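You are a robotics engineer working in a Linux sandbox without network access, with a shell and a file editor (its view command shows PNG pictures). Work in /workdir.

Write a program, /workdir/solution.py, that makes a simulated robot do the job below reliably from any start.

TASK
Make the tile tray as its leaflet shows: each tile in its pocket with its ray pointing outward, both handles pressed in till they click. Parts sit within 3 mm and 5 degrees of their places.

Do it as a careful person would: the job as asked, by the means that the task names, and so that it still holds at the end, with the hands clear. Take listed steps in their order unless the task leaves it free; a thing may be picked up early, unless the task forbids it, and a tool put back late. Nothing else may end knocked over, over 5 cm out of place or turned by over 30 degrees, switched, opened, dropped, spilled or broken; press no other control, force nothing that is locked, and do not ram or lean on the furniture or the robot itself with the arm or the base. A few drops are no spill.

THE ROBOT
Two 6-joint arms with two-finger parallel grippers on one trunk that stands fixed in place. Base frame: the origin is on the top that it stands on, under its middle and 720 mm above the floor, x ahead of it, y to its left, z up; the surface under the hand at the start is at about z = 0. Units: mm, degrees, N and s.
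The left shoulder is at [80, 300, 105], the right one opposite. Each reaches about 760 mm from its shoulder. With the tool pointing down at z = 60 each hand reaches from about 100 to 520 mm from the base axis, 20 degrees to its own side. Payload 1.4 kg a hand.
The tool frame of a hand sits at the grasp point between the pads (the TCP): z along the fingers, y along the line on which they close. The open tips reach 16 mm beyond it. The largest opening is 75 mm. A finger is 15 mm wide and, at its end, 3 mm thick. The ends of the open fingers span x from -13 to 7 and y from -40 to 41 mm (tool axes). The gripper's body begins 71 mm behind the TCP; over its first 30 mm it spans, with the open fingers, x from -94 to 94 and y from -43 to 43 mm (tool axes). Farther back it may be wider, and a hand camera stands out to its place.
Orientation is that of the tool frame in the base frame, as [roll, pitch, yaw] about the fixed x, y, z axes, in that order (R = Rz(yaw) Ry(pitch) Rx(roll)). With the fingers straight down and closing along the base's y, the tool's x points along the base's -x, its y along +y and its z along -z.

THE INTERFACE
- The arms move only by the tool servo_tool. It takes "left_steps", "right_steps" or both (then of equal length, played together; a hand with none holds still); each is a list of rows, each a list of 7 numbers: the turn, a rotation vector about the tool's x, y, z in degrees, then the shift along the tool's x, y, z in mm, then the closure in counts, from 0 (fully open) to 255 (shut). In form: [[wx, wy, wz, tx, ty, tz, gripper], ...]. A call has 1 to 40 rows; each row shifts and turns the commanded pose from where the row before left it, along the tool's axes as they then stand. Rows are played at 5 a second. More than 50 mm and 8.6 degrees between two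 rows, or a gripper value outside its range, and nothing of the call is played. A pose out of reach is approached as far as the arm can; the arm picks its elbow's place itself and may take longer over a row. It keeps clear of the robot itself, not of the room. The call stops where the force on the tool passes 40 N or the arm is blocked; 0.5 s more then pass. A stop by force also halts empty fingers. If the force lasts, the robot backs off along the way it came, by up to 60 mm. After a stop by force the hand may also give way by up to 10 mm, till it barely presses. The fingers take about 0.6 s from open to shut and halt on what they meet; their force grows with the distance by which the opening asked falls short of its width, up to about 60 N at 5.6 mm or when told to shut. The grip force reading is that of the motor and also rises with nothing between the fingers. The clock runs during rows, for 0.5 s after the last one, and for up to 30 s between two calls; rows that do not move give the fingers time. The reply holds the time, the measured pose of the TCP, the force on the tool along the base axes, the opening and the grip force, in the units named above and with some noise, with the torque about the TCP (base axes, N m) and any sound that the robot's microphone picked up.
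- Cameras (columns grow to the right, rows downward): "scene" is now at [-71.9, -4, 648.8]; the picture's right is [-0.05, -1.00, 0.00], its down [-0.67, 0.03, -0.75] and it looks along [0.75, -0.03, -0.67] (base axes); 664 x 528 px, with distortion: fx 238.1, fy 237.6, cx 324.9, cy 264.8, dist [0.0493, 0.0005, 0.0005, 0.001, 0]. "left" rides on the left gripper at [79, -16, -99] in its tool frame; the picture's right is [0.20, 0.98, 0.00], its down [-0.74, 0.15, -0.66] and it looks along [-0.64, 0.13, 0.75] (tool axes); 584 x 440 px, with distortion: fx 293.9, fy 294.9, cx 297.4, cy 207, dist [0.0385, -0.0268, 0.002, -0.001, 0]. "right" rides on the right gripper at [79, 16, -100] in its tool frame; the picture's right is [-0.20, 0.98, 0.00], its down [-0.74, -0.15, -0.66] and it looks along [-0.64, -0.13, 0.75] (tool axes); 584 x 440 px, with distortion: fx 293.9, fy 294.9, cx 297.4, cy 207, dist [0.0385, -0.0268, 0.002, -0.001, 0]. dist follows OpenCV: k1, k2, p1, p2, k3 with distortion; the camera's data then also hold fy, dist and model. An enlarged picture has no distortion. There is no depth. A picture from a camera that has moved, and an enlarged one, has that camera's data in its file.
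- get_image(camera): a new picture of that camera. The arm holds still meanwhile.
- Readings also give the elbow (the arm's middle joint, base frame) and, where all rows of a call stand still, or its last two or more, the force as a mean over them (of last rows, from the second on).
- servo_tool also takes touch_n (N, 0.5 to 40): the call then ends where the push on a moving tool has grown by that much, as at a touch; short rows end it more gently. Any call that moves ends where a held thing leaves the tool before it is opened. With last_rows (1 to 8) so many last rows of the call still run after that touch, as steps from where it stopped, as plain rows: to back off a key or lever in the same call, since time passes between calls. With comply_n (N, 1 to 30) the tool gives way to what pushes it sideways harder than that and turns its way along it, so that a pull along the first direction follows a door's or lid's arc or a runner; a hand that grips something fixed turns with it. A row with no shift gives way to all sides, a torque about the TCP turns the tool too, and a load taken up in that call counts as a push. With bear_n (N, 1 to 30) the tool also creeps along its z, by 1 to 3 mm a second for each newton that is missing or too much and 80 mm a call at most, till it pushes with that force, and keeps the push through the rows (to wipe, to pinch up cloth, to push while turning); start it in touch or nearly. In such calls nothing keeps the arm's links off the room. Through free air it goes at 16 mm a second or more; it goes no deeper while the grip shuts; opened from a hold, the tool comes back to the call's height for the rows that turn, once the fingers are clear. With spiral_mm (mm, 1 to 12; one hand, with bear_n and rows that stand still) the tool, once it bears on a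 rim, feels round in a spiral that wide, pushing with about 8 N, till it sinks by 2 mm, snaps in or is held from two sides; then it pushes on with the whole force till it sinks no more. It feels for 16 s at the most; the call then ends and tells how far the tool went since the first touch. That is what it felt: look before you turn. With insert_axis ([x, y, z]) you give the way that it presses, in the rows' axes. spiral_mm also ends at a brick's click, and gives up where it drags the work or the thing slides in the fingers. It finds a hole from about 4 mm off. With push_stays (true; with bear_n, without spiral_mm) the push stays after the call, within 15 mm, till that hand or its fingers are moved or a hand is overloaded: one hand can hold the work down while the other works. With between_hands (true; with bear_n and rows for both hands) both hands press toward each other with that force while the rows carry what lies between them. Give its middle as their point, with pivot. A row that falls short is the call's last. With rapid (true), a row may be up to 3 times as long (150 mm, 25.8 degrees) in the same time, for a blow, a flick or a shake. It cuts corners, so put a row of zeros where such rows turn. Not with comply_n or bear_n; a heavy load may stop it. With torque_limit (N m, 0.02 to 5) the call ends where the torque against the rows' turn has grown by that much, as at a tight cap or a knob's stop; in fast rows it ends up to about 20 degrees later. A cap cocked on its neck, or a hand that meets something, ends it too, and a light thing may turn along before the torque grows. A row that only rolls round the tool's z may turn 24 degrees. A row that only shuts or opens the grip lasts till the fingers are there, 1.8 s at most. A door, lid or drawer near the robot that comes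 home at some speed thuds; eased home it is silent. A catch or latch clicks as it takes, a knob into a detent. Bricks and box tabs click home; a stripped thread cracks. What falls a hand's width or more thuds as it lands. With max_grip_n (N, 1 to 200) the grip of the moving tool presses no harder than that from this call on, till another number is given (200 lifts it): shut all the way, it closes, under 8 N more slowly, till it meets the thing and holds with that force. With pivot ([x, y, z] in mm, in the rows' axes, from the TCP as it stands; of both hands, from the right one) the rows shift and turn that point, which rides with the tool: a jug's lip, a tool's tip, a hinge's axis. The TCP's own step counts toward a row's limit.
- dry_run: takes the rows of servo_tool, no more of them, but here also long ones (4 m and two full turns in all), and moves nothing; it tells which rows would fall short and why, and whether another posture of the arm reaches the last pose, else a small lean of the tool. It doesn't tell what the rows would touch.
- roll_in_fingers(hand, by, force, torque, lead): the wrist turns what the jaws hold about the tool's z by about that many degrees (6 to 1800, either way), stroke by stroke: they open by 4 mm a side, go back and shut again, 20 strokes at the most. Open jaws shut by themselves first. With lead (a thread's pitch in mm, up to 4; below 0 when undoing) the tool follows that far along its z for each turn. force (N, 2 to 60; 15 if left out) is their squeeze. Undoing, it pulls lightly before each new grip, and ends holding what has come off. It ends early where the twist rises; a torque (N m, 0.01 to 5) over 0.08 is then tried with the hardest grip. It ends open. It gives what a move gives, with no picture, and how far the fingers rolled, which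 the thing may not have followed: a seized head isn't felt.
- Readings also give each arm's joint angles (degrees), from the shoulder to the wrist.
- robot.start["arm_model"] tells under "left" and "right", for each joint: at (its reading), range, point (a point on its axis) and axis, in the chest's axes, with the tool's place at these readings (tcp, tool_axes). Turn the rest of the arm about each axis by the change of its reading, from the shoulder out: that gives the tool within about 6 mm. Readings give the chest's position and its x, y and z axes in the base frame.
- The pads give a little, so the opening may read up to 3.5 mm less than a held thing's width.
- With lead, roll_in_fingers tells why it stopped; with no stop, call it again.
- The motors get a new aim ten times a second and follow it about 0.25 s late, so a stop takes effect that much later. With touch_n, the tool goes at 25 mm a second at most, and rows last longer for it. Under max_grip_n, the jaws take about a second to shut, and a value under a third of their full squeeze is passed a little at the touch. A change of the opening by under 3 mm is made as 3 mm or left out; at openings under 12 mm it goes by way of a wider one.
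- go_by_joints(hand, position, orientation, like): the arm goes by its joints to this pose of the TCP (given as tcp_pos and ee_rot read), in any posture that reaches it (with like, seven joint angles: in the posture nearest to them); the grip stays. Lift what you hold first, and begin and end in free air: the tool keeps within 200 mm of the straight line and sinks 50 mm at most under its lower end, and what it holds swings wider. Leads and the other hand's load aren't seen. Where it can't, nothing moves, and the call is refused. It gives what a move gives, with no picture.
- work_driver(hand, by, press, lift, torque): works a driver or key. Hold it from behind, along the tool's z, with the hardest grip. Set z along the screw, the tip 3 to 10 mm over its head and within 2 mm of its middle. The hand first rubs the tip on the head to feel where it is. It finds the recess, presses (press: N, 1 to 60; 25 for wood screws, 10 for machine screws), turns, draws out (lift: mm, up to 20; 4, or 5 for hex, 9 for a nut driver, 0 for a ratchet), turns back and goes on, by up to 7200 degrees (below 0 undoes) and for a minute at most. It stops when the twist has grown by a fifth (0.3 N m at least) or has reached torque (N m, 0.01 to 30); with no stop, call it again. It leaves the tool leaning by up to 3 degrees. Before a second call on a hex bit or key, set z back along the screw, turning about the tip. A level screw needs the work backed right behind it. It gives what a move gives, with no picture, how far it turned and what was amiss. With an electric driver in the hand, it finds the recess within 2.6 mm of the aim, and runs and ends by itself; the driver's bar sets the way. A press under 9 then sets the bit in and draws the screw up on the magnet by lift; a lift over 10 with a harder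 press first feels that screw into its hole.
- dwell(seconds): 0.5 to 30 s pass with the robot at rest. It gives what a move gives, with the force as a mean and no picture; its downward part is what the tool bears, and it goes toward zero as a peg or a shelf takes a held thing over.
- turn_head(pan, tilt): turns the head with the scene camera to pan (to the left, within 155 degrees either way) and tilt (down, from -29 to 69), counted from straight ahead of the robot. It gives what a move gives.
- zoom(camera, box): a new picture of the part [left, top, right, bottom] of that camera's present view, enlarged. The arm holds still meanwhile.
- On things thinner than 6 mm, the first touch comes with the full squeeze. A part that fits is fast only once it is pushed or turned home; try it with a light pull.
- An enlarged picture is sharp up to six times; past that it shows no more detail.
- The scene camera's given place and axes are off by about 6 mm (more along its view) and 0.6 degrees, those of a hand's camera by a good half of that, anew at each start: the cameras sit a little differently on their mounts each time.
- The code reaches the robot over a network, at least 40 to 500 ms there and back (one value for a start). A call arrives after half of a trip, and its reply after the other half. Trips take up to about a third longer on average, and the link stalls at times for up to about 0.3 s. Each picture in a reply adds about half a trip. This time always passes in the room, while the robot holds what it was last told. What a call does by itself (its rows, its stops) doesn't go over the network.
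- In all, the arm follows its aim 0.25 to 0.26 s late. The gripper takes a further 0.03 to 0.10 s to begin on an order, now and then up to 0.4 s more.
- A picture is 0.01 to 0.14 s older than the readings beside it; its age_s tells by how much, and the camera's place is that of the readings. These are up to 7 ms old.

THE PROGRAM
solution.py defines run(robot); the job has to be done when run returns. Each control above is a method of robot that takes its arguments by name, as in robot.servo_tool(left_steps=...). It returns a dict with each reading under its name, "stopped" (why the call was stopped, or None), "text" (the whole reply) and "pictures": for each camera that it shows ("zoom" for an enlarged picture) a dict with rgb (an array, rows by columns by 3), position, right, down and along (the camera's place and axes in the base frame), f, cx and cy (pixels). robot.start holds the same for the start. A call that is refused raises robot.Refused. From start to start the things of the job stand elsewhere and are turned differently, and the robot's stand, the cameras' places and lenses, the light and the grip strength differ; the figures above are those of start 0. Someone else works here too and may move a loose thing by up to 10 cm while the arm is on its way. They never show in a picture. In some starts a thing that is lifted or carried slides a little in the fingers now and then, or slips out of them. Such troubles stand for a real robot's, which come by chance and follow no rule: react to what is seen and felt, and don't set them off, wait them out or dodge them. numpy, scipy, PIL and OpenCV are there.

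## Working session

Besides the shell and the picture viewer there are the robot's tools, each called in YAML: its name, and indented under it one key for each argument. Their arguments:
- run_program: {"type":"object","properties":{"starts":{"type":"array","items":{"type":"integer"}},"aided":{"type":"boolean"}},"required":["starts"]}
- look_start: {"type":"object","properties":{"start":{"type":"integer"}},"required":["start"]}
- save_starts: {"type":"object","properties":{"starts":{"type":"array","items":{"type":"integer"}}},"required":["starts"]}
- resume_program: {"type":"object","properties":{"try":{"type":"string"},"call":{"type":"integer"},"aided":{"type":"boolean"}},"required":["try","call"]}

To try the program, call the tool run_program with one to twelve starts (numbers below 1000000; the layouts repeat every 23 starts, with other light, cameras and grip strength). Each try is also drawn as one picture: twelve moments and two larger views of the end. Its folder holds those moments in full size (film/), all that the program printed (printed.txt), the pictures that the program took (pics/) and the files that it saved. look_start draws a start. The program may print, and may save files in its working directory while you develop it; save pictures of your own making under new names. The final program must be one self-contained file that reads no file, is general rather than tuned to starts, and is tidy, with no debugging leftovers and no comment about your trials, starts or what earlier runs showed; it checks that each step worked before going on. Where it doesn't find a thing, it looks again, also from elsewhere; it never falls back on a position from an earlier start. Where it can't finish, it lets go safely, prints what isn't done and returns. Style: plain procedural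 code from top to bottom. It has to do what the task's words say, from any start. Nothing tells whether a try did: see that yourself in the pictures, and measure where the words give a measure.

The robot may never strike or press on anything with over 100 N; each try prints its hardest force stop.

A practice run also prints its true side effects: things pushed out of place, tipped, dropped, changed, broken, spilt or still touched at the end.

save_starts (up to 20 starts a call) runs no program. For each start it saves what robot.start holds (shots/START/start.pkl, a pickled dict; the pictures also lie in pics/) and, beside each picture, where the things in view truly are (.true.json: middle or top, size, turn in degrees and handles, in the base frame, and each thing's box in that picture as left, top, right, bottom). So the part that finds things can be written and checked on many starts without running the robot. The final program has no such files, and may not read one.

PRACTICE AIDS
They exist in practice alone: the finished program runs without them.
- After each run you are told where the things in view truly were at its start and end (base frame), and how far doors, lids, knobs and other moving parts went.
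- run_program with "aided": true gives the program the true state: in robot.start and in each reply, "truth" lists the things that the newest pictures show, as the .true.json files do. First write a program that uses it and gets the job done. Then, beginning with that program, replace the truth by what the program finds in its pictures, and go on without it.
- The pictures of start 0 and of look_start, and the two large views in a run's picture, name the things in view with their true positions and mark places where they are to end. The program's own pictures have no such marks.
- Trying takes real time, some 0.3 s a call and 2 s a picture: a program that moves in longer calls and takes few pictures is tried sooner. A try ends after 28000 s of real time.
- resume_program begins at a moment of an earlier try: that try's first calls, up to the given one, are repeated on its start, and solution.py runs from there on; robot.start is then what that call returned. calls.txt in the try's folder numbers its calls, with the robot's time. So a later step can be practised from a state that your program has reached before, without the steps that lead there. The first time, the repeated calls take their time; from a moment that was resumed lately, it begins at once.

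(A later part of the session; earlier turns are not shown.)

```bash
cd /workdir/dev; cat p6_move.py p7_find.py
```

```text
def part_points(name):
    """Points on a part's surface, in its own frame."""
    if name in POCKETS:
        return np.array([(x, y, z) for x in (-23, -12, 0, 12, 23) for y in (-23, -12, 0, 12, 23) for z in (0, -10)
                         if 23 in (abs(x), abs(y))], float)
    around = np.array([(np.cos(a), np.sin(a)) for a in np.arange(8) * np.pi / 4])
    return np.vstack([np.c_[np.full(8, x), 6 * around] for x in np.linspace(-46, 46, 9)]
                     + [np.c_[x + r * around[:, 0], r * around[:, 1], np.full(8, z)]
                        for x in (-POST_X, POST_X) for z, r in ((-16, 4.5), (-27, 5.4), (-36, 1.5))])


def clearance(points, boxes, upright=1.0):
    """The least distance of points from boxes, below zero inside. Upright distance counts so many times."""
    frames, halves = inv(np.array([pose for pose, _ in boxes])), np.array([half for _, half in boxes])
    beyond = abs(points @ frames[:, :3, :3].transpose(0, 2, 1) + frames[:, None, :3, 3]) - halves[:, None]
    beyond *= 1 + (upright - 1) * frames[:, None, :3, 2] ** 2
    return (norm(np.maximum(beyond, 0), axis=2) + np.minimum(beyond.max(2), 0)).min()


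def swept_points(hand):
    """Points of a hand and of what it holds, in the tool's frame."""
    points = hand_points(max(finger_gap(hand), arms[hand]['opening']))
    if arms[hand]['holds']:
        name, in_hand = arms[hand]['holds']
        points = np.vstack([points, apply(in_hand, part_points(name))])
    return points


def held_boxes(hand, grow=0.0):
    if not arms[hand]['holds']:
        return []
    name, in_hand = arms[hand]['holds']
    return [(at, np.add(half, grow)) for at, half in part_boxes(name, tool(hand) @ in_hand)]


def hand_boxes(hand, T):
    """Boxes around a hand at a pose and around its fingers."""
    rings = finger_rings(finger_gap(hand))
    slices = [rings[side, i:i + 2].reshape(-1, 3) for side in (0, 1) for i in range(4)]
    fingers = [(shift(*(points.max(0) + points.min(0)) / 2), np.ptp(points, axis=0) / 2 + 1) for points in slices]
    return [(T @ at, half) for at, half in (*BODY, *fingers)]


def in_the_way(hand):
    """Boxes for all that a hand must keep clear of, the other hand included."""
    return obstacles() + hand_boxes(other(hand), tool(other(hand))) + held_boxes(other(hand))


def lifted(hand, q, z):
    """Joint angles with the tool raised to a height, and drawn in where it would get out of reach."""
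    T = pose_at(hand, q)
    rise, inward = max(z - T[2, 3], 0), shoulder(hand)[:2] - T[:2, 3]
    poses = [shift(*inward / norm(inward) * rise * share, rise) @ T for share in (0, 0.5, 1)]
    return joints_for(hand, next((pose for pose in poses if margin(hand, pose) > 1), T))


def travel(hand, T):
    """Take a hand to a pose by the lowest way that is clear."""
    start, end = arms[hand]['goal'], joints_for(hand, T)
    held = arms[hand]['holds']
    points, boxes = swept_points(hand), in_the_way(hand)
    enough = min(14, *(clearance(apply(pose_at(hand, q), points), boxes) - 1 for q in (start, end)))
    ways = []
    for z in (0, 75, 95, 120, 150):
        stops = [start, lifted(hand, start, z), lifted(hand, end, z), end]
        legs = [(a, b) for a, b in zip(stops, stops[1:]) if abs(a - b).max() > 0.01]
        path = [q for a, b in legs for q in leg(hand, a, b, 28 if held else 38)] or [end]
        probes = [q for a, b in legs for q in leg(hand, a, b, 14)] or [end]
        ways.append((min(clearance(apply(pose_at(hand, q), points), boxes) for q in probes), path))
        if ways[-1][0] >= enough:
            break
    if not play(hand, max(ways, key=lambda way: way[0])[1]):
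        glide(hand, pose_at(hand, lifted(hand, joints(hand), tool(hand)[2, 3] + 30)))
        return False
    return True


def resting(hand, out, swing):
    """A pose with the tool pointing down, so far out from the shoulder."""
    return shift(*shoulder(hand)[:2], 130) @ turn(z=swing) @ shift(out) @ turn(y=180)


def swing_to(hand, *poses):
    stops = [arms[hand]['goal'], *(joints_for(hand, T) for T in poses)]
    play(hand, [q for a, b in zip(stops, stops[1:]) for q in leg(hand, a, b, 38)])


def park(hand):
    """Swing an arm, drawn in, out of the head camera's view."""
    swing = {'left': 115, 'right': -85}[hand]
    if not arms[hand].get('parked'):
        drawn_in = resting(hand, 210, arms[hand]['goal'][0])
        if 'tray' in room:
            travel(hand, drawn_in)
        swing_to(hand, drawn_in, resting(hand, 210, swing), resting(hand, 340 if hand == 'left' else 210, swing))
        arms[hand]['parked'] = True


def stand_by(hand):
    """Bring an arm in front of its shoulder, clear of the other arm's work."""
    if arms[hand].pop('parked', False):
        swing_to(hand, resting(hand, 210, arms[hand]['goal'][0]), resting(hand, 210, 0))
    elif tool(hand)[1, 3] * SIDES[hand] < 280 or tool(hand)[2, 3] < 70:
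        travel(hand, resting(hand, 240, 5 * SIDES[hand]))


def other(hand):
    return 'left' if hand == 'right' else 'right'


def use(hand):
    """Give one arm the room in the middle."""
    if not arms[other(hand)].get('parked'):
        stand_by(other(hand))
    if arms[hand].get('parked'):
        stand_by(hand)


def vantage(hand, point, roll, distance, least_tilt=0):
    """A clear pose in which the tool points at a point from about a distance, as upright as the arm allows, or None."""
    swing = np.degrees(np.arctan2(*(point - shoulder(hand))[1::-1]))
    points, boxes = swept_points(hand), in_the_way(hand)
    options = [(abs(tilt) + farther / 2 + abs(less) / 2, tilt, distance + farther, roll * (1 - less / 100))
               for tilt in range(-20, 61, 10) if tilt >= least_tilt or not least_tilt
               for farther in (0, 20, 50, 90, 140, 200) for less in (0, 30, 60)]
    for _, tilt, far, rolled in sorted(options):
        T = shift(*point) @ turn(z=swing) @ turn(y=-tilt) @ turn(z=rolled) @ turn(y=180) @ shift(z=-far)
        if margin(hand, T) > 5 and clearance(apply(T, points), boxes) > 22:
            return T


def head_views():
    """Enlarged views of the whole table, taken with both arms out of the way."""
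    robot, views = link['robot'], []
    for hand in SIDES:
        park(hand)
    lens = robot.start['pictures']['scene']
    middle, half = np.array([lens['cx'], lens['cy']]), lens['f'] * np.array([0.36, 0.288])
    for pan, tilt in HEAD_TURNS:
        link['reply'] = robot.turn_head(pan=pan, tilt=tilt)
        box = [int(v) for v in (*(middle - half), *(middle + half))]
        views.append(make_view(robot.zoom(camera='scene', box=box)['pictures']['zoom']))
        views[-1]['pose'] = views[-1]['pose'] @ room.get('head fix', np.eye(4))
    return views


def find_mount(hand, views):
    """Where a hand's camera sits, from enlarged views of the fingertips against different backgrounds."""
    view = dict(views[0], pose=np.mean([view['camera'] for view in views], 0), hidden=0 * views[0]['hidden'])
    pairs = [(dict(view, rgb=one['rgb'], pose=one['camera']), [features(one, 'black')]) for one in views]
    images, model = [np.mean([images[0] for _, images in pairs], 0)], finger_outline(views[0]['gap'])
    sight = -view['pose'][:3, 3] / norm(view['pose'][:3, 3])
    guesses = [slide(view, images, model, shift(*sight * depth), 9) for depth in (-8, -4, 0, 4, 8)]
    fingers, share = max((fit(pairs, model, guess, (2, 1.5, 1, 1, 0.6, 0.6), (4, 4, 4, 0.05, 0.05, 0.05)) for guess in guesses),
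                         key=lambda found: found[1])
    arms[hand]['mount'] = arms[hand]['seat'] = shift(*-fingers[:3, 3])
    return share > 0.5


def learn_errors(hand, sightings):
    """Fit an arm's joint offsets, the shift of its foot and its camera's turn to (joint readings, true camera pose)."""
    arm = arms[hand]

    def misfit(error):
        arm.update(error=error, mount=turn(*error[9:]) @ arm['seat'])
        gaps = [gap_to(pose_at(hand, view['joints']) @ arm['mount'] @ view['camera'] @ inv(true) @ room['tray'], room['tray'])
                for view, true in sightings]
        return np.r_[np.ravel(np.divide(gaps, (0.5, 0.5, 0.7, 0.2, 0.2, 0.15))), error / np.repeat((2, 8, 0.4), (6, 3, 3))]

    misfit(least_squares(misfit, arm['error'], loss='soft_l1', diff_step=None, max_nfev=20).x)


CALIBRATION = {'left': ((0, 0, 0, 110, 0), (40, -50, 70, 75, 0), (-30, 60, -70, 75, 0), (50, 60, 0, 70, 25),
                        (-20, -60, -85, 70, 0), (0, 20, 85, 90, 20)),
               'right': ((0, 0, 0, 150, 30), (20, -30, 55, 130, 30), (-20, -30, -55, 130, 30), (-30, -50, 0, 90, 20))}


def calibrate(hand):
    """Learn an arm's errors from views of its own fingertips and of the tray."""
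    use(hand)
    tips, views, sightings = [], [], []
    for extra in (0, 40):
        for x, y, roll, distance, tilt in CALIBRATION[hand]:
            pose = vantage(hand, apply(room['tray'], (x, y, 0)), roll, distance + extra, tilt)
            if pose is not None and travel(hand, pose):
                views.append(look(hand, room['tray'][:3, 3], 140))
                if len(tips) < 4 or extra:
                    tips.append(look(hand, apply(tool(hand), (2, 0, 10)), 45))
        mounted = find_mount(hand, tips)
        for view in views:
            seen, share = find_tray(place_view(view), room['tray'], loose_boxes(grow=6))
            if share > 0.55:
                sightings.append((view, room['tray'] @ inv(seen) @ view['pose']))
                learn_errors(hand, sightings)
        views = []
        if mounted and len(sightings) >= len(CALIBRATION[hand]) - 1:
            return
    if not sightings:
        raise RuntimeError(f'the {hand} hand did not find the tray')


def symmetries(name):
    """The turns that leave a part looking the same."""
    return [turn(z=angle) for angle in range(0, 360, 180 if name in HANDLES else 360 if kind_of(name) else 90)]


def turned_like(name, pose, like):
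    return min((pose @ same for same in symmetries(name)), key=lambda pose: norm(gap_to(pose, like)[3:]))


def over_tray(pose):
    return (abs(apply(inv(room['tray']), pose[:3, 3])[:2]) < (91, 114)).all()


def grounded(name, pose):
    """A part's pose set down on what lies under it, which takes out small errors in height."""
    points, boxes = apply(pose, part_points(name)), obstacles([name])
    touch = next((dz for dz in np.arange(8, -9, -0.5) if clearance(points + (0, 0, dz), boxes) < 0.2), 8)
    return pose if touch == 8 or over_tray(pose) else shift(z=touch) @ pose


def enter_parts(views, known=(), least=0.0):
    """Put the parts that views show on the map, if they match that well. Returns their names."""
    tiles, handles = find_parts(views, known)
    found = {name: pose for name, (quality, pose) in tiles.items() if quality > least}
    held = [arm['holds'][0] for arm in arms.values() if arm['holds']]
    for quality, pose in handles:
        free = [name for name in HANDLES if name not in found and name not in held]
        if free and quality > least:
            apart = {name: norm(posts_middle(pose) - posts_middle(parts[name])) for name in free if name in parts}
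            found[min(free, key=lambda name: apart.get(name, 30) + 1000 * (name in placed and apart[name] > 30))] = pose
    for name, pose in found.items():
        if name not in held and not (name in placed and norm(pose[:2, 3] - parts[name][:2, 3]) < 20):
            placed.discard(name)
            parts[name] = grounded(name, pose)
    return list(found)


def survey():
    """Map the parts anew with the head camera."""
    views = head_views()
    if 'tray' not in room:
        map_room(views)
    for name in set(parts) - placed:
        del parts[name]
    enter_parts(views)


def glance(hand, point, radius=130):
    """Bring the map up to date around a point. Returns the names of the parts seen there."""
    known = held_boxes(hand, 3) + loose_boxes(set(parts) - placed, 2)
    return enter_parts([look(hand, point, radius)], known, 1.4)


def look_from_above(point, distance, roll=0):
    """Point the nearer hand, wide open, at a place. Returns which hand it is, or None if it cannot get there."""
    hand = 'left' if point[1] > -30 else 'right'
    use(hand)
    arms[hand]['opening'] = WIDEST
    pose = vantage(hand, point, roll, distance)
    return hand if pose is not None and travel(hand, pose) else None


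def search(name, near=None):
    """Look for a part: around a point, then with the head, then all over the table with the hands."""
    parts.pop(name, None)
    placed.discard(name)
    if near is not None:
        hand = look_from_above(near, 150)
        if hand and name in glance(hand, near, 400):
            return
    survey()
    for y in (560, 380, 200, 20, -160, -340, -480):
        for x in (240, 440):
            if name not in parts:
                hand = look_from_above(np.array([x, y, 10.0]), 130)
                if hand:
                    glance(hand, np.array([x, y, 10.0]), 400)


def see_tile(view, name, guess):
    """The pose of a tile that a view shows near a guess, or None. One that seems about level is taken as level."""
    kind, boxes = kind_of(name), loose_boxes([name]) + [tray_box(room['tray'])]
    found = find_tile(view, kind, guess[:3, 3], 20, (10, 10, 10, 10, 10, 10), boxes, [guess @ ray_turn(name)])
    if not found or found[1] != name:
        return None
    pose = found[2]
    if tilt_of(pose) < 5 and not over_tray(pose):
        level = shift(*pose[:3, 3]) @ turn(z=yaw_of(pose)) @ ray_turn(name)
        quality, level = fit_tile(view, kind, [level], (3, 3, 3, 0.3, 0.3, 3), boxes, (1.5, 1, 0.7, 0.5))
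        pose = level @ inv(ray_turn(name)) if quality else pose
    return turned_like(name, pose, guess)


def see_handle(view, name, guess):
    """The pose of a handle that a view shows near a guess, or None."""
    boxes = loose_boxes([name])
    images = [features(view, 'colour'), features(view, 'brass')]
    guesses = [guess, slide(view, images, HANDLE, guess, 12, boxes), *handle_guesses(view, guess[:3, 3], 25, boxes)[:6]]
    for _, pose in find_handles([view], guesses, boxes):
        if norm(posts_middle(pose) - posts_middle(guess)) < 35:
            return turned_like(name, pose, guess)


def examine(hand, name):
    """Put a part on the map from a close view. Returns its pose as seen, or None."""
    if name in POCKETS:
        seen = see_tile(look(hand, parts[name][:3, 3], 55), name, parts[name])
    else:
        seen = see_handle(look(hand, apply(parts[name], (0, 0, -12)), 70), name, parts[name])
    if seen is not None:
        parts[name] = grounded(name, seen)
    return seen


def inspect(name, roll):
    """Look closely at a part and its neighbours. Returns whether it is still there."""
    hand = look_from_above(parts[name][:3, 3], 60, roll)
    if hand:
        glance(hand, parts[name][:3, 3])
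    return bool(hand) and examine(hand, name) is not None
```

```bash
cd /workdir/dev; cat p8_grasp.py; cat dbg.py dbg2.py
```

```text
def tip_grasps(frame, depth, alongs, tilts, cost=0.0):
    """Grasps, as (cost, tool pose), from above a frame: closing along its y, tilted about that line and set off along
    its x, with the fingertips reaching so deep below it."""
    grasps = []
    for along in alongs:
        for tilt in tilts:
            T = shift(along) @ turn(y=180 - tilt) @ shift(-1.5, 0, -16)
            grasps.append((cost + (tilt / 12) ** 2 + abs(along - alongs[0]) / 8,
                           frame @ shift(z=-depth - apply(T, finger_rings(0))[..., 2].min()) @ T))
    return sorted(grasps, key=lambda grasp: grasp[0])


def tile_grasps(alongs, tilts):
    return [grasp for k in range(4) for grasp in tip_grasps(turn(z=90 * k), 6.5, alongs, tilts)]


STEEP, ANY_TILT = (0, 10, -10, 20, -20), (0, 10, -10, 20, -20, 30, -30, 40, 50)
TO_POCKET = tile_grasps((0, 8, -8), STEEP)
TILE_ASIDE = tile_grasps((0, 8, -8, 15, -15), ANY_TILT)
TO_HAND_OVER = tip_grasps(turn(x=90), 3.5, (15,), (0, 10, -10))
TO_HOLES = tip_grasps(np.eye(4), 5.5, (-8, 0, -18), STEEP)
HANDLE_ASIDE = [grasp for side in (0, 180) for grasp in
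                tip_grasps(turn(x=90) @ turn(z=side), 3.5, (0, -12, 12), ANY_TILT)
                + [g for x in (-POST_X, POST_X) for g in
                   tip_grasps(shift(x, 0, -19) @ turn(x=90) @ turn(z=90 + side), 3, (-2,), ANY_TILT, 4)]]
HANDLE_OVER = tip_grasps(turn(x=180), 3.5, (0,), ANY_TILT, 1) + tip_grasps(np.eye(4), 4, (0, -15, 15), ANY_TILT, 1)
HAND_OVER = shift(340, -30, 100) @ turn(-48, -20, 0)
TAKE_OVER = tip_grasps(np.eye(4), 5.5, (-20,), (0,))[0][1]
failures = []


def homes(name):
    """The poses in the tray's frame at which a part may end; a handle goes to the free side."""
    if name in POCKETS:
        return [shift(*np.multiply(POCKETS[name], PITCH), TILE_PROUD)]
    sides = [shift(0, y, 27) for y in (98, -98)]
    taken = [parts[handle][:3, 3] for handle in placed & set(HANDLES) - {name}]
    return [side for side in sides if all(norm((room['tray'] @ side)[:3, 3] - point) > 60 for point in taken)]


def above(T, height):
    """A tool pose raised by so much, square to the line on which the fingers close."""
    up = np.array([0, 0, 1.0]) - T[2, 1] * T[:3, 1]
    return shift(*up / norm(up) * height) @ T


def reach_cost(hand, T):
    least = min(margin(hand, T), margin(hand, above(T, 30)) + 3)
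    return max(16 - least, 0) ** 2 / 50 if least > 4 else np.inf


def take_cost(name, T):
    """How tight it is for the open hand at a pose, and the best opening."""
    openings = (70, 60, 54) if name in POCKETS else (40, 28, 20)
    boxes = obstacles([name])
    wide = apply(above(T, 30), hand_points(WIDEST))
    clear = [clearance(np.vstack([apply(T, hand_points(opening)), wide]), boxes, 2.5) for opening in openings]
    return min((max(6 - room_left, 0) ** 2 / 3 + 1.5 * k ** 2 if room_left > -4 else np.inf, opening)
               for k, (room_left, opening) in enumerate(zip(clear, openings)))


def leave_cost(hand, name, T):
    """What it costs to bring a hand with a part to a pose; a finger between two tiles counts extra."""
    cost = reach_cost(hand, T)
    if cost < np.inf:
        points, boxes = hand_points(50 if name in POCKETS else 20), obstacles([name])
        if clearance(apply(T, points[points[:, 2] < 0]), boxes) < 5:
            return np.inf
        cost += 2 * (clearance(apply(T, [(1.5, y, 13) for y in (-31, 31)]), loose_boxes([name]) or boxes[:1]) < 1)
    return cost


def cheapest(hand, name, pose, grasps, goals, limit):
    """The best plan under a cost limit for one hand to take a part from a pose to one of the goals (cost, pose)."""
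    best = None
    for start in (pose @ same for same in symmetries(name)):
        for cost, grasp in grasps:
            T = start @ grasp
            if cost >= limit or T[2, 2] > -0.5 or abs(T[2, 1]) > 0.72:
                continue
            cost += reach_cost(hand, T) + sum(5 for was in failures if (abs(gap_to(was, T)) < (25, 25, 25, 35, 35, 35)).all())
            tight, opening = take_cost(name, T) if cost < limit else (np.inf, 0)
            for extra, goal in goals:
                if cost + tight + extra < limit:
                    total = cost + tight + extra + leave_cost(hand, name, goal @ grasp)
                    if total < limit:
                        best, limit = dict(cost=total, hand=hand, start=start, grasp=grasp, opening=opening, goal=goal), total
    return best


def direct_plan(name, pose, limit):
    """The best plan under a cost limit that gets a part from a pose to the tray without setting it down."""
    goals = [(0, room['tray'] @ home) for home in homes(name)]
    plan = cheapest('left', name, pose, TO_POCKET if name in POCKETS else TO_HOLES, goals, limit)
    if plan or name in POCKETS:
        return plan and dict(plan, purpose='fit')
    plan = cheapest('right', name, pose, TO_HAND_OVER, [(0, HAND_OVER)], limit)
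    return plan and dict(plan, purpose='hand over')


def free_spot(name):
    """A free place on the table that both hands reach."""
    radius, boxes = 52 if name in POCKETS else 72, obstacles([name])[1:]
    spots_ = [np.array([x, y, 0.0]) for x in range(220, 400, 15) for y in range(-135, 136, 15)]
    return min(spots_, key=lambda spot: 5 * max(radius - clearance(spot[None] + (0, 0, 5), boxes), 0)
               + max(norm(spot - shoulder(hand)) for hand in SIDES))


def aside_goals(name, spot):
    """Poses, with their costs, in which to leave a part at a spot so that it can go to the tray from there."""
    lying = shift(z=10) if name in POCKETS else shift(0, 12, 6) @ turn(x=-90)
    goals = []
    for yaw in range(0, 360, 20):
        pose = shift(*spot) @ turn(z=yaw) @ lying
        onward = direct_plan(name, pose, 4)
        goals.append((onward['cost'] if onward else 12, pose))
    return sorted(goals, key=lambda goal: goal[0])


def tipping(goals):
    """Leaning poses from which a handle that is let go falls over into lying ones."""
    return [(cost, shift(z=lift) @ goal @ turn(x=roll)) for cost, goal in goals for lift, roll in ((9, -40), (22, 40))]


def make_plan(name):
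    """How to move a part on: straight to the tray if that goes well, else by way of a free spot. None if no hand gets at it."""
    best = direct_plan(name, parts[name], 40)
    if best is None or best['cost'] > 7:
        goals = aside_goals(name, free_spot(name))
        ways = [(TILE_ASIDE, goals)] if name in POCKETS else [(HANDLE_ASIDE, goals), (HANDLE_OVER, tipping(goals))]
        for hand in SIDES:
            for grasps, goals in ways:
                plan = cheapest(hand, name, parts[name], grasps, goals, best['cost'] - 6 if best else 60)
                best = dict(plan, purpose='set aside', cost=plan['cost'] + 6) if plan else best
    return best


# ---------------------------------------------------------------- dev only
import pickle, time, traceback, copy
np.set_printoptions(precision=1, suppress=True, linewidth=200)
LOG, TRUTH, CLOCK = [], {}, [0.0, 0]


def note_truth(reply):
    things = reply.get('truth') or []
    if isinstance(things, dict):
        things = things.get('things', [])
    for t in things:
        if 'handle' in t['name']:
            old = [h for h in TRUTH.get('handles', []) if h.get('call') == CLOCK[1] or norm(np.subtract(h['centre'], t['centre'])) > 25]
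            TRUTH['handles'] = (old + [dict(t, call=CLOCK[1])])[-4:]
        else:
            TRUTH[t['name']] = dict(t, call=CLOCK[1])


class Spy:
    def __init__(self, robot):
        self.robot, self.start, self.Refused = robot, robot.start, robot.Refused
        note_truth(robot.start)

    def __getattr__(self, name):
        def call(**kw):
            reply = getattr(self.robot, name)(**kw)
            CLOCK[1] += 1
            CLOCK[0] = reply.get('time', CLOCK[0])
            note_truth(reply)
            LOG.append(dict(n=CLOCK[1], call=name, kw=kw, reply={k: v for k, v in reply.items() if k != 'pictures'}))
            if reply.get('stopped'):
                dbg('STOPPED', reply['stopped'])
            text = reply.get('text', '')
            for line in text.splitlines():
                if name != 'dry_run' and any(w in line.lower() for w in ('heard', 'out of reach')):
                    dbg('TEXT', line[:200])
            return reply
        return call


def dbg(*a):
    print(f'[{CLOCK[1]} {CLOCK[0]:.0f}s]', *a)


def vs_truth(name, pose):
    """estimate - truth: dx dy dz dyaw dtilt"""
    if name in POCKETS:
        t = TRUTH.get(name + ' tile')
        if not t:
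            return None
        return np.r_[apply(pose, (0, 0, -5)) - t['centre'], (yaw_of(pose) - t['yaw'] - 90 + 180) % 360 - 180, tilt_of(pose) - t['tilt']]
    c = apply(pose, (0, 0, -15))
    t = min(TRUTH.get('handles', []), key=lambda t: norm(c - t['centre']) + 0.02 * (CLOCK[1] - t['call']), default=None)
    if t:
        return np.r_[c - t['centre'], (yaw_of(pose) - t['yaw'] - 90 + 90) % 180 - 90, tilt_of(pose) - t['tilt']]


def keep(view, **extra):
    v = {k: view[k] for k in ('pose', 'dist', 'f', 'c', 'hand', 'joints', 'gap', 'camera') if k in view}
    v['jpg'] = cv2.imencode('.jpg', view['rgb'].astype(np.uint8)[:, :, ::-1], [1, 97])[1]
    v['hid'] = cv2.imencode('.png', view['hidden'])[1]
    LOG.append(dict(n=CLOCK[1], view=v, truth=copy.deepcopy(TRUTH), state=state(), **extra))


def state():
    return copy.deepcopy(dict(arms=arms, room=room, parts=parts, placed=placed))


def spy_on(name, after=None, before=None):
    inner = globals()[name]

    def outer(*a, **kw):
        if before:
            before(*a, **kw)
        result = inner(*a, **kw)
        if after:
            after(result, *a, **kw)
        return result
    globals()[name] = outer


spy_on('look', lambda view, *a, **kw: keep(view))
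spy_on('head_views', lambda views: [keep(v) for v in views])
_run = run


def run(robot):
    t0 = time.process_time()
    try:
        _run(Spy(robot))
    except Exception:
        traceback.print_exc()
        print(traceback.format_exc()[-1200:])
    dbg('end; cpu', round(time.process_time() - t0))
    LOG.append(dict(n=CLOCK[1], state=state(), truth=TRUTH))
    pickle.dump(LOG, open('log.pkl', 'wb'))
    print(' ' * 3000)


def short(T):
    return f'{T[:3, 3]} yaw {yaw_of(T):.0f} tilt {tilt_of(T):.0f}'


OFFSET = np.zeros(5)


def rel(name, pose):
    v = vs_truth(name, pose)
    if v is None:
        return None
    v[:2] -= room['tray'][:2, 3] - TRUTH['tray frame']['centre'][:2]
    return v


def truth_home(name):
    t = TRUTH.get(name + ' tile')
    return np.subtract(t['centre'], np.r_[np.add(TRUTH['tray frame']['centre'][:2], np.multiply(POCKETS[name], PITCH)), 24.4]), (t['yaw'] + 270) % 360 - 180, t['tilt']


spy_on('survey', lambda r: dbg('survey', len(parts), 'missing', [n for n in (*POCKETS, *HANDLES) if n not in parts]))
spy_on('calibrate', lambda r, hand: dbg('cal', hand, arms[hand]['error'], arms[hand]['seat'][:3, 3]))
spy_on('search', before=lambda name, near=None: dbg('SEARCH', name, near))
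spy_on('examine', lambda r, hand, name: dbg('  examine', hand, name, None if r is None else rel(name, r)))
spy_on('make_plan', lambda p, name: dbg('plan', name, short(parts[name]), p and (p['hand'], p['purpose'], round(float(p['cost']), 1), p['opening'], p['grasp'][:3, 3], round(180 - tilt_of(p['start'] @ p['grasp'])))))
spy_on('pick', lambda r, name, plan: r or dbg('PICK FAILED', name, finger_gap(plan['hand'])))
spy_on('grip', lambda r, hand, name, pose, grasp: dbg('  grip', r, finger_gap(hand), gap_to(inv(grasp), inv(tool(hand)) @ pose)))
spy_on('line_up', lambda r, home, *a: dbg('  line_up', r is not None))
spy_on('let_go', before=lambda hand, opening: dbg('  let go; lag', gap_to(pose_at(hand, arms[hand]['goal']), tool(hand))))
spy_on('tile_in_place', lambda r, name: dbg('IN PLACE' if r else 'NOT IN PLACE', name, gap_to(room['tray'] @ homes(name)[0], parts[name]), 'truth', truth_home(name)))
_held = {}
spy_on('measure_tile', lambda r: dbg('  measure', None if r is None else gap_to(room['tray'], r), 'slid', gap_to(_held['h'], arms['left']['holds'][1]),
                                     'off', None if r is None else gap_to(r @ homes(arms['left']['holds'][0])[0], tool('left') @ arms['left']['holds'][1]), 'true', truth_home(arms['left']['holds'][0])[0]),
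       lambda: _held.update(h=arms['left']['holds'][1]))


def handle_truth():
    return [(t['centre'], t['yaw'], t['tilt']) for t in TRUTH['handles'] if CLOCK[1] - t['call'] < 3]


spy_on('measure_handle', lambda r: dbg('  measure', None if r is None else gap_to(room['tray'], r), 'slid', gap_to(_held['h'], arms['left']['holds'][1]),
                                       'at', None if r is None else gap_to(np.eye(4), inv(r) @ tool('left') @ arms['left']['holds'][1] @ shift(z=-15)), 'true', handle_truth()[-2:], TRUTH['tray frame']['centre']),
       lambda: _held.update(h=arms['left']['holds'][1]))
spy_on('hand_over', lambda r, name: dbg('  hand_over', r))
spy_on('unload', before=lambda hand: arms[hand]['holds'] and dbg('UNLOAD', hand, arms[hand]['holds'][0], finger_gap(hand)))
spy_on('move_in', lambda r, hand, T: r or dbg('  move_in failed', gap_to(T, tool(hand))))
spy_on('press', lambda r, T: dbg('PRESS', r, gap_to(T, tool('left')), [e['reply'].get('left_wrist_force') for e in LOG if 'reply' in e][-2], handle_truth()))
spy_on('offer_handle', lambda r: dbg('  offer', None if r is None else gap_to(tool('right') @ arms['right']['holds'][1], r)))
_q = []
spy_on('best_handle', lambda r, views, guess, *a: dbg('    best_handle', len(views), round(float(r[1]), 2), gap_to(guess, r[0])))
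```

```bash
cd /workdir/dev; cat p9_work.py; cat lg.py t_in.py mkset.py; cat /tmp/a.py
```

```text
def holding(hand):
    """Whether the fingers stand as wide as the part that they should hold."""
    low, high = (42, 50) if arms[hand]['holds'][0] in POCKETS else (4, 14.5)
    return low < finger_gap(hand) < high


def grip(hand, name, pose, grasp):
    """Shut the fingers on a part at a pose; the pads square it up to the grasp. Returns whether they hold it."""
    off = gap_to(inv(grasp), inv(tool(hand)) @ pose)
    arms[hand]['holds'] = name, nudge(inv(grasp), off * (1, 0, 1, 0, 1, 0))
    set_grip(hand, 0)
    return holding(hand)


def let_go(hand, opening):
    """Open the fingers and draw them away upwards."""
    name, in_hand = arms[hand]['holds']
    parts[name], arms[hand]['holds'] = tool(hand) @ in_hand, None
    set_grip(hand, opening)
    glide(hand, above(tool(hand), 12), pace=4, learn=0)
    glide(hand, above(tool(hand), 30))


def move_in(hand, T):
    """Take the open fingers the last way to a grasp. Returns whether nothing held them back."""
    for _ in range(3):
        if not glide(hand, T, pace=4):
            return False
        short = apply(inv(tool(hand)), T[:3, 3])[2]
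        if short < 1.3:
            break
    return short < 4


def pick(name, plan):
    """Take a part up as planned, after a last look at it. Returns whether the hand holds it."""
    hand, planned = plan['hand'], plan['start'] @ plan['grasp']
    use(hand)
    parts[name], arms[hand]['opening'] = plan['start'], WIDEST
    if not (travel(hand, above(planned, 45)) and glide(hand, above(planned, 30))):
        return False
    seen = examine(hand, name)
    if seen is None:
        return False
    T, tight = seen @ plan['grasp'], take_cost(name, parts[name] @ plan['grasp'])[0]
    if (abs(gap_to(planned, T)) > 14).any() or margin(hand, T) < 1 or tight > plan['cost'] + 6:
        return False
    plan['goal'] = shift(z=seen[2, 3] - parts[name][2, 3]) @ plan['goal']
    arms[hand]['opening'] = plan['opening']
    settle(hand, above(T, 12), 1.5 if tight < 1 else 0.7)
    if not move_in(hand, T):
        failures.append(T)
        glide(hand, above(T, 45))
        return False
    if not grip(hand, name, seen, plan['grasp']):
        failures.append(T)
        let_go(hand, plan['opening'])
        return False
    del parts[name]
    return glide(hand, above(T, 20), above(T, 45)) and holding(hand)


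def set_aside(hand, goal):
    """Put the held part down at a pose, or beside it if that place is no longer free."""
    name, in_hand = arms[hand]['holds']
    if not travel(hand, above(goal @ inv(in_hand), 45)):
        return
    spot = free_spot(name)
    glance(hand, spot)
    T = shift(*free_spot(name) - spot) @ goal @ inv(in_hand)
    if holding(hand) and travel(hand, above(T, 14)) and glide(hand, shift(z=-1) @ T, pace=4, learn=0):
        let_go(hand, 62 if name in POCKETS else 28)
        parts[name] = grounded(name, parts[name])


def unload(hand):
    """Leave a hand empty. What it still holds is put down at a free spot; what has slipped out is noted below it."""
    for _ in range(3):
        if arms[hand]['holds'] and holding(hand):
            name, in_hand = arms[hand]['holds']
            use(hand)
            goals = [*aside_goals(name, free_spot(name))]
            goals += tipping(goals) if name in HANDLES else []
            set_aside(hand, min(goals, key=lambda goal: goal[0] + leave_cost(hand, name, goal[1] @ inv(in_hand)))[1])
    if arms[hand]['holds']:
        name, in_hand = arms[hand]['holds']
        parts[name], arms[hand]['holds'] = tool(hand) @ in_hand, None
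        parts[name][2, 3] = 18
        set_grip(hand, WIDEST)


def see_tray(hand, point, radius):
    """A view around a point and the tray's pose in it, which is None if it does not show."""
    view = look(hand, point, radius)
    boxes = loose_boxes(grow=2.5) + held_boxes('left', 2.5) + hand_boxes(other(hand), tool(other(hand)))
    seen, share = fit_tray(view, room['tray'], boxes)
    if share < 0.6:
        seen, share = fit_tray(view, find_tray(view, room['tray'], boxes)[0], boxes)
    return view, seen if share > 0.55 else None


def line_up(home, measure, height):
    """Bring the part in the left hand exactly above its home, by so much. Returns the tool's pose for the home, or None."""
    for tolerance in (0, 0.6, 0.7, 0.8, 1.0, 1.2):
        tray = measure() if holding('left') else None
        if tray is None:
            return None
        T = tray @ home @ inv(arms['left']['holds'][1])
        off = gap_to(shift(z=height) @ tray @ home, tool('left') @ arms['left']['holds'][1])
        if norm(off[:2]) < tolerance and norm(off[3:]) < 1.4 * tolerance and abs(off[2]) < 2:
            return T
        if margin('left', T) < 1 or not settle('left', shift(z=height) @ T, 0.55):
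            return None


def carry_over(home, height):
    return travel('left', shift(z=height) @ room['tray'] @ home @ inv(arms['left']['holds'][1]))


def tile_in_hand(view, name, guess):
    """The pose of a held tile in the tool's frame, from a view in that frame, or None."""
    kind, guess = kind_of(name), guess @ ray_turn(name)
    guesses = [slide(view, tile_images(view, kind), TILES[kind], nudge(guess, np.array([0, 0, 0, 0, pitch, 0])), 12)
               for pitch in (0, -10, 10)]
    quality, pose = fit_tile(view, kind, [guess, *guesses], (4, 1, 4, 0.7, 6, 1))
    return pose @ inv(ray_turn(name)) if quality else None


def measure_tile():
    """Find out how the tile sits in the left hand. Returns the tray's pose as that hand sees it, or None."""
    name, in_hand = arms['left']['holds']
    view = look('left', apply(tool('left'), in_hand[:3, 3]), 45)
    in_hand = tile_in_hand(dict(view, pose=inv(tool('left')) @ view['pose']), name, in_hand)
    if in_hand is not None:
        arms['left']['holds'] = name, in_hand
        return see_tray('left', room['tray'][:3, 3], 150)[1]


def tile_in_place(name):
    """Whether the left hand, from where it is, sees a tile lying in its pocket. What it sees goes on the map."""
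    home = room['tray'] @ homes(name)[0]
    _, tray = see_tray('left', home[:3, 3], 110)
    if tray is None:
        return False
    view = look('left', home[:3, 3], 50)
    seen = see_tile(dict(view, pose=room['tray'] @ inv(tray) @ view['pose']), name, home)
    if seen is None:
        return False
    parts[name], off = seen, gap_to(home, seen)
    return norm(off[:2]) < 3 and abs(off[2]) < 3 and norm(off[3:5]) < 3.2 and abs(off[5]) < 3.5


def lay_tile(name):
    """Lay the tile that the left hand holds into its pocket, a little off the square outer walls. Returns whether it is in."""
    home = shift(*np.multiply(POCKETS[name], -0.6)) @ homes(name)[0]
    T = line_up(home, measure_tile, 8) if carry_over(home, 24) else None
    if T is None or not glide('left', shift(z=1) @ T, pace=4, learn=0):
        return False
    let_go('left', 50.5)
    return tile_in_place(name)


def best_handle(views, guess, reach, spread, boxes):
    """The pose and quality of a held handle in views, starting from a guess and from where each view would shift it."""
    guesses = [guess] + [slide(view, [features(view, 'colour'), features(view, 'brass')], HANDLE, guess, reach, boxes) for view in views]
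    fits = [fit_handle(views, guess, (5, 4, 3, 2), spread, boxes)[0] for guess in guesses]
    return max((fit_handle(views, pose, (2, 1.5, 1, 0.7, 0.5), spread, boxes) for pose in fits), key=lambda found: found[1])


def refit_handle(hand, views):
    """Find out from views how the handle sits in a hand. Returns whether they show it."""
    name, in_hand = arms[hand]['holds']
    views = [dict(view, pose=inv(tool(hand)) @ view['pose']) for view in views]
    seen, quality = best_handle(views, in_hand, 12, (5, 0.8, 5, 1, 6, 1), hand_boxes(hand, np.eye(4)))
    if quality > 1.1:
        arms[hand]['holds'] = name, seen
    return quality > 1.1


def offer_handle():
    """Hold out the handle in the right hand. Returns its pose as the left hand sees it from two sides, or None."""
    if not (travel('right', HAND_OVER @ inv(arms['right']['holds'][1])) and holding('right')):
        return None
    refit_handle('right', [look('right', posts_middle(HAND_OVER), 65)])
    in_hand = arms['right']['holds'][1]
    pose, views, arms['left']['opening'] = tool('right') @ in_hand, [], WIDEST
    stand_by('left')
    for aside in (-45, 65):
        if not travel('left', pose @ shift(y=aside) @ TAKE_OVER @ shift(z=-95)):
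            return None
        views.append(look('left', posts_middle(pose), 80))
    for reach in (21, 3):
        pose, quality = best_handle(views, pose, reach, (10, 10, 10, 3, 3, 3), hand_boxes('right', pose @ inv(in_hand)))
    return pose if quality > 1.1 and holding('right') else None


def hand_over(name):
    """Pass a handle from the right hand to the left one. Returns whether the left one holds it."""
    pose = offer_handle()
    if pose is None:
        return False
    T = pose @ TAKE_OVER
    away, arms['left']['opening'] = -T[:3, 2], 34
    taken = (glide('left', shift(*away * 60) @ T, pace=20) and settle('left', shift(*away * 18) @ T, 1.5, away * 14)
             and move_in('left', T) and grip('left', name, pose, TAKE_OVER))
    giver = 'right' if taken else 'left'
    arms[giver]['holds'] = None
    set_grip(giver, 30)
    glide(giver, tool(giver) @ shift(z=-20), tool(giver) @ shift(z=-55), pace=8)
    return taken and holding('left')


def watch(point):
    """Turn the right hand's camera on a point from the side, from as high as it reaches. Returns whether it got there."""
    arms['right']['opening'] = WIDEST
    points, boxes = swept_points('right'), in_the_way('right')
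    for _, far, slope in sorted((far / 12 - slope, far, slope) for far in range(380, 640, 20) for slope in range(14, 33, 3)):
        T = shift(*point) @ turn(z=82) @ turn(y=slope) @ shift(-far) @ turn(y=124) @ turn(x=-7) @ shift(-79, -16, 100)
        if margin('right', T) > 8 and clearance(apply(T, points), boxes) > 22:
            return travel('right', T)
    return False


def measure_handle():
    """Find out how the handle sits in the left hand, with the right one watching from the side. Returns the tray's pose
    as the left hand sees it, or None."""
    pose = tool('left') @ arms['left']['holds'][1]
    close = look('left', posts_middle(pose), 60)
    _, tray = see_tray('left', room['tray'][:3, 3], 150)
    side, side_tray = see_tray('right', apply(pose, (0, 0, -30)), 85)
    if tray is not None and side_tray is not None:
        if refit_handle('left', [close, dict(side, pose=tray @ inv(side_tray) @ side['pose'])]):
            return tray


def press_handle(name):
    """Put the handle that the left hand holds into its holes and press it home. Returns whether it is in."""
    in_hand = arms['left']['holds'][1]
    home = min((home @ same for home in homes(name) for same in symmetries(name)),
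               key=lambda home: leave_cost('left', name, room['tray'] @ home @ inv(in_hand)) - home[1, 3] / 200)
    stand_by('right')
    if not (carry_over(home, 26) and watch((room['tray'] @ home)[:3, 3])):
        return False
    for _ in range(7):
        T = line_up(home, measure_handle, 11)
        if T is None:
            return False
        link['heard'] = ''
        if glide('left', shift(z=1) @ T, pace=4, learn=0) and tool('left')[2, 3] < T[2, 3] + 5 and press(T):
            let_go('left', 34)
            return True
        if not glide('left', shift(z=18) @ T, pace=5, learn=0):
            return False
    return False


def press(T):
    """Push the left hand ever harder down on a pose, then ease off. Returns whether it clicked."""
    for depth in range(4, 60, 4):
        if clicked() or link['reply']['left_wrist_force'][2] > 33 or not glide('left', shift(z=-depth) @ T, pace=4, learn=0):
            break
    glide('left', tool('left'), pace=6, learn=0)
    return clicked()


def clicked():
    return 'snap' in link['heard'] or 'click' in link['heard']


def fit_part(name):
    """Get one part into its place, starting over as often as something goes amiss. Returns whether it is there."""
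    failures.clear()
    for roll in (0, 0, 40, -40, 20, -20, 70, -70, 0, 40):
        if name not in parts or not inspect(name, roll):
            search(name, parts[name][:3, 3] if name in parts else None)
            continue
        plan = make_plan(name)
        if plan and pick(name, plan):
            if plan['purpose'] == 'set aside':
                set_aside(plan['hand'], plan['goal'])
            elif lay_tile(name) if name in POCKETS else (plan['hand'] == 'left' or hand_over(name)) and press_handle(name):
                placed.add(name)
                return True
        for hand in SIDES:
            unload(hand)
    return False


def run(robot):
    connect(robot)
    survey()
    for hand in SIDES:
        calibrate(hand)
    for name in (*sorted(POCKETS, key=kind_of), *HANDLES):
        if not fit_part(name):
            print('not done:', name)
import time,pickle,sys,glob,json,copy
for f in sorted(glob.glob('/workdir/dev/p[0-9]_*.py')): exec(open(f).read())
from mont import mont
np.set_printoptions(precision=2,suppress=True,linewidth=200)
def load(run): return pickle.load(open(f'/workdir/runs/{run}/log.pkl','rb'))
def unview(e):
    v=dict(e['view']);v['rgb']=cv2.imdecode(v.pop('jpg'),1)[:,:,::-1].astype(np.float32);v['hidden']=cv2.imdecode(v.pop('hid'),0);return v
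def restore(L,e):
    st=copy.deepcopy(e['state'])
    for k,d in (('arms',arms),('room',room),('parts',parts),('placed',placed)):
        d.clear();d.update(st.get(k,{}))
    link['reply']=[x for x in L if 'reply' in x and x['n']<=e['n'] and 'left_tcp_pos' in x['reply']][-1]['reply']
def at(L,n):
    e=[x for x in L if 'view' in x and x['n']<=n][-1];restore(L,e);return unview(e)
def img(v): return np.clip(v['rgb'],0,255).astype(np.uint8)[:,:,::-1].copy()
def draw(v,model,pose,boxes=(),im=None,col=(0,255,0)):
    if im is None: im=img(v)
    p,uv,n,ch=silhouette(v,model,pose,boxes)
    for a in uv: cv2.circle(im,tuple((a*16).astype(int)),14,col,-1,cv2.LINE_AA,4)
    return im
def calls(L,a,b):
    for x in L:
        if 'reply' in x and a<=x['n']<=b:
            r=x['reply'];k=x['kw'];h='left' if 'left_steps' in k or k.get('camera')=='left' else 'right'
            print(x['n'],x['call'],h,len(k.get(h+'_steps',[])),r.get('time'),r.get(h+'_tcp_pos'),r.get(h+'_ee_rot'),r.get(h+'_wrist_force'),r.get(h+'_finger_gap'),r.get('stopped'),{a:b for a,b in k.items() if 'steps' not in a and a not in('camera','box')})
import sys,re; sys.path.insert(0,'/workdir/dev')
exec(open('/workdir/dev/lg.py').read())
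def marks(run,pat):
    out=[]
    for l in open(f'/workdir/runs/{run}/printed.txt'):
        m=re.match(r'\[(\d+) \d+s\]\s+'+pat,l)
        if m: out.append((int(m.group(1)),)+m.groups()[1:])
    return out
def use_(e):
    st=copy.deepcopy(e['state'])
    for k,d in (('arms',arms),('room',room),('parts',parts),('placed',placed)):
        d.clear();d.update(st.get(k,{}))
    link['reply']=e['reply']
    return unview(e)
def load_set(what): return [s for s in pickle.load(open('/workdir/dev/set.pkl','rb')) if s['what']==what]
# collect tile views (in tray, in hand, loose) from runs into small pickles
exec(open('/workdir/dev/t_in.py').read())
import os
S=pickle.load(open('/workdir/dev/set.pkl','rb')) if os.path.exists('/workdir/dev/set.pkl') else []
for run in sys.argv[1:]:
    L=load(run)
    def ent(n):
        e=[x for x in L if 'view' in x and x['n']<=n][-1]
        return dict(e,reply=[x for x in L if 'reply' in x and x['n']<=e['n'] and 'left_tcp_pos' in x['reply']][-1]['reply'],
                    now=[x for x in L if 'reply' in x and x['n']<=e['n'] and 'truth' in x['reply']][-1]['reply']['truth'])
    for n,ok,name in marks(run,r'(NOT )?IN PLACE (\w+)'): S.append(dict(run=run,n=n,what='placed',name=name,a=ent(n-1),b=ent(n)))
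    for n,res in marks(run,r'measure (\S+).* off '):
        if res=='None' and [x for x in L if 'view' in x and x['n']==n-1]==[]: S.append(dict(run=run,n=n,what='held',a=ent(n),b=None))
        else: S.append(dict(run=run,n=n,what='held',a=ent(n-1),b=ent(n)))
    for n,hand,name in marks(run,r'examine (\w+) (yellow|blue|orange|green|pink|teal|purple|white|red)'): S.append(dict(run=run,n=n,what='loose',name=name,hand=hand,a=ent(n)))
pickle.dump(S,open('/workdir/dev/set.pkl','wb'))
print(len(S))
exec(open('/workdir/dev/t_in.py').read())
_f=fit_tile;Q=[]
def fit_tile(*a,**k):
    r=_f(*a,**k);Q.append(r[0]);return r
R=[]
for s in load_set('held'):
    v=use_(s['a'])
    if not arms['left']['holds']: continue
    name,ih=arms['left']['holds']
    v['pose']=inv(tool('left'))@v['pose']
    p=tile_in_hand(v,name,ih)
    if p is None: print('NONE',s['run'],s['n'],name);continue
    line=[s['run'][-1],s['n'],name,round(Q[-1],2),gap_to(ih,p).round(1)]
    if s['b'] is not None:
        v=use_(s['b']);arms['left']['holds']=name,p
        boxes = loose_boxes(grow=2.5) + held_boxes('left', 2.5) + hand_boxes('right', tool('right'))
        tray,share=fit_tray(v,room['tray'],boxes)
        t={x['name']:x for x in s['b']['now']}
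        if name+' tile' in t and 'tray frame' in t:
            tt=np.subtract(t[name+' tile']['centre'],t['tray frame']['centre'])-(0,0,7)
            P=inv(tray)@tool('left')@p
            err=np.r_[apply(P,(0,0,-5))-tt,(yaw_of(P)-t[name+' tile']['yaw']+t['tray frame']['yaw']+45)%90-45,tilt_of(P)-t[name+' tile']['tilt']]
            R.append(np.r_[err,share,Q[-1]]);line+=[round(share,2),gap_to(room['tray'],tray).round(1),err.round(1)]
            if abs(err[:2]).max()>1.5 or abs(err[2])>2 or abs(err[3])>1.3 or share<.7 or Q[-1]<1.6: print(*line)
    elif Q[-1]<1.6: print(*line)
R=np.array(R);print(len(R),R.mean(0),R.std(0),R.min(0),R.max(0))
```

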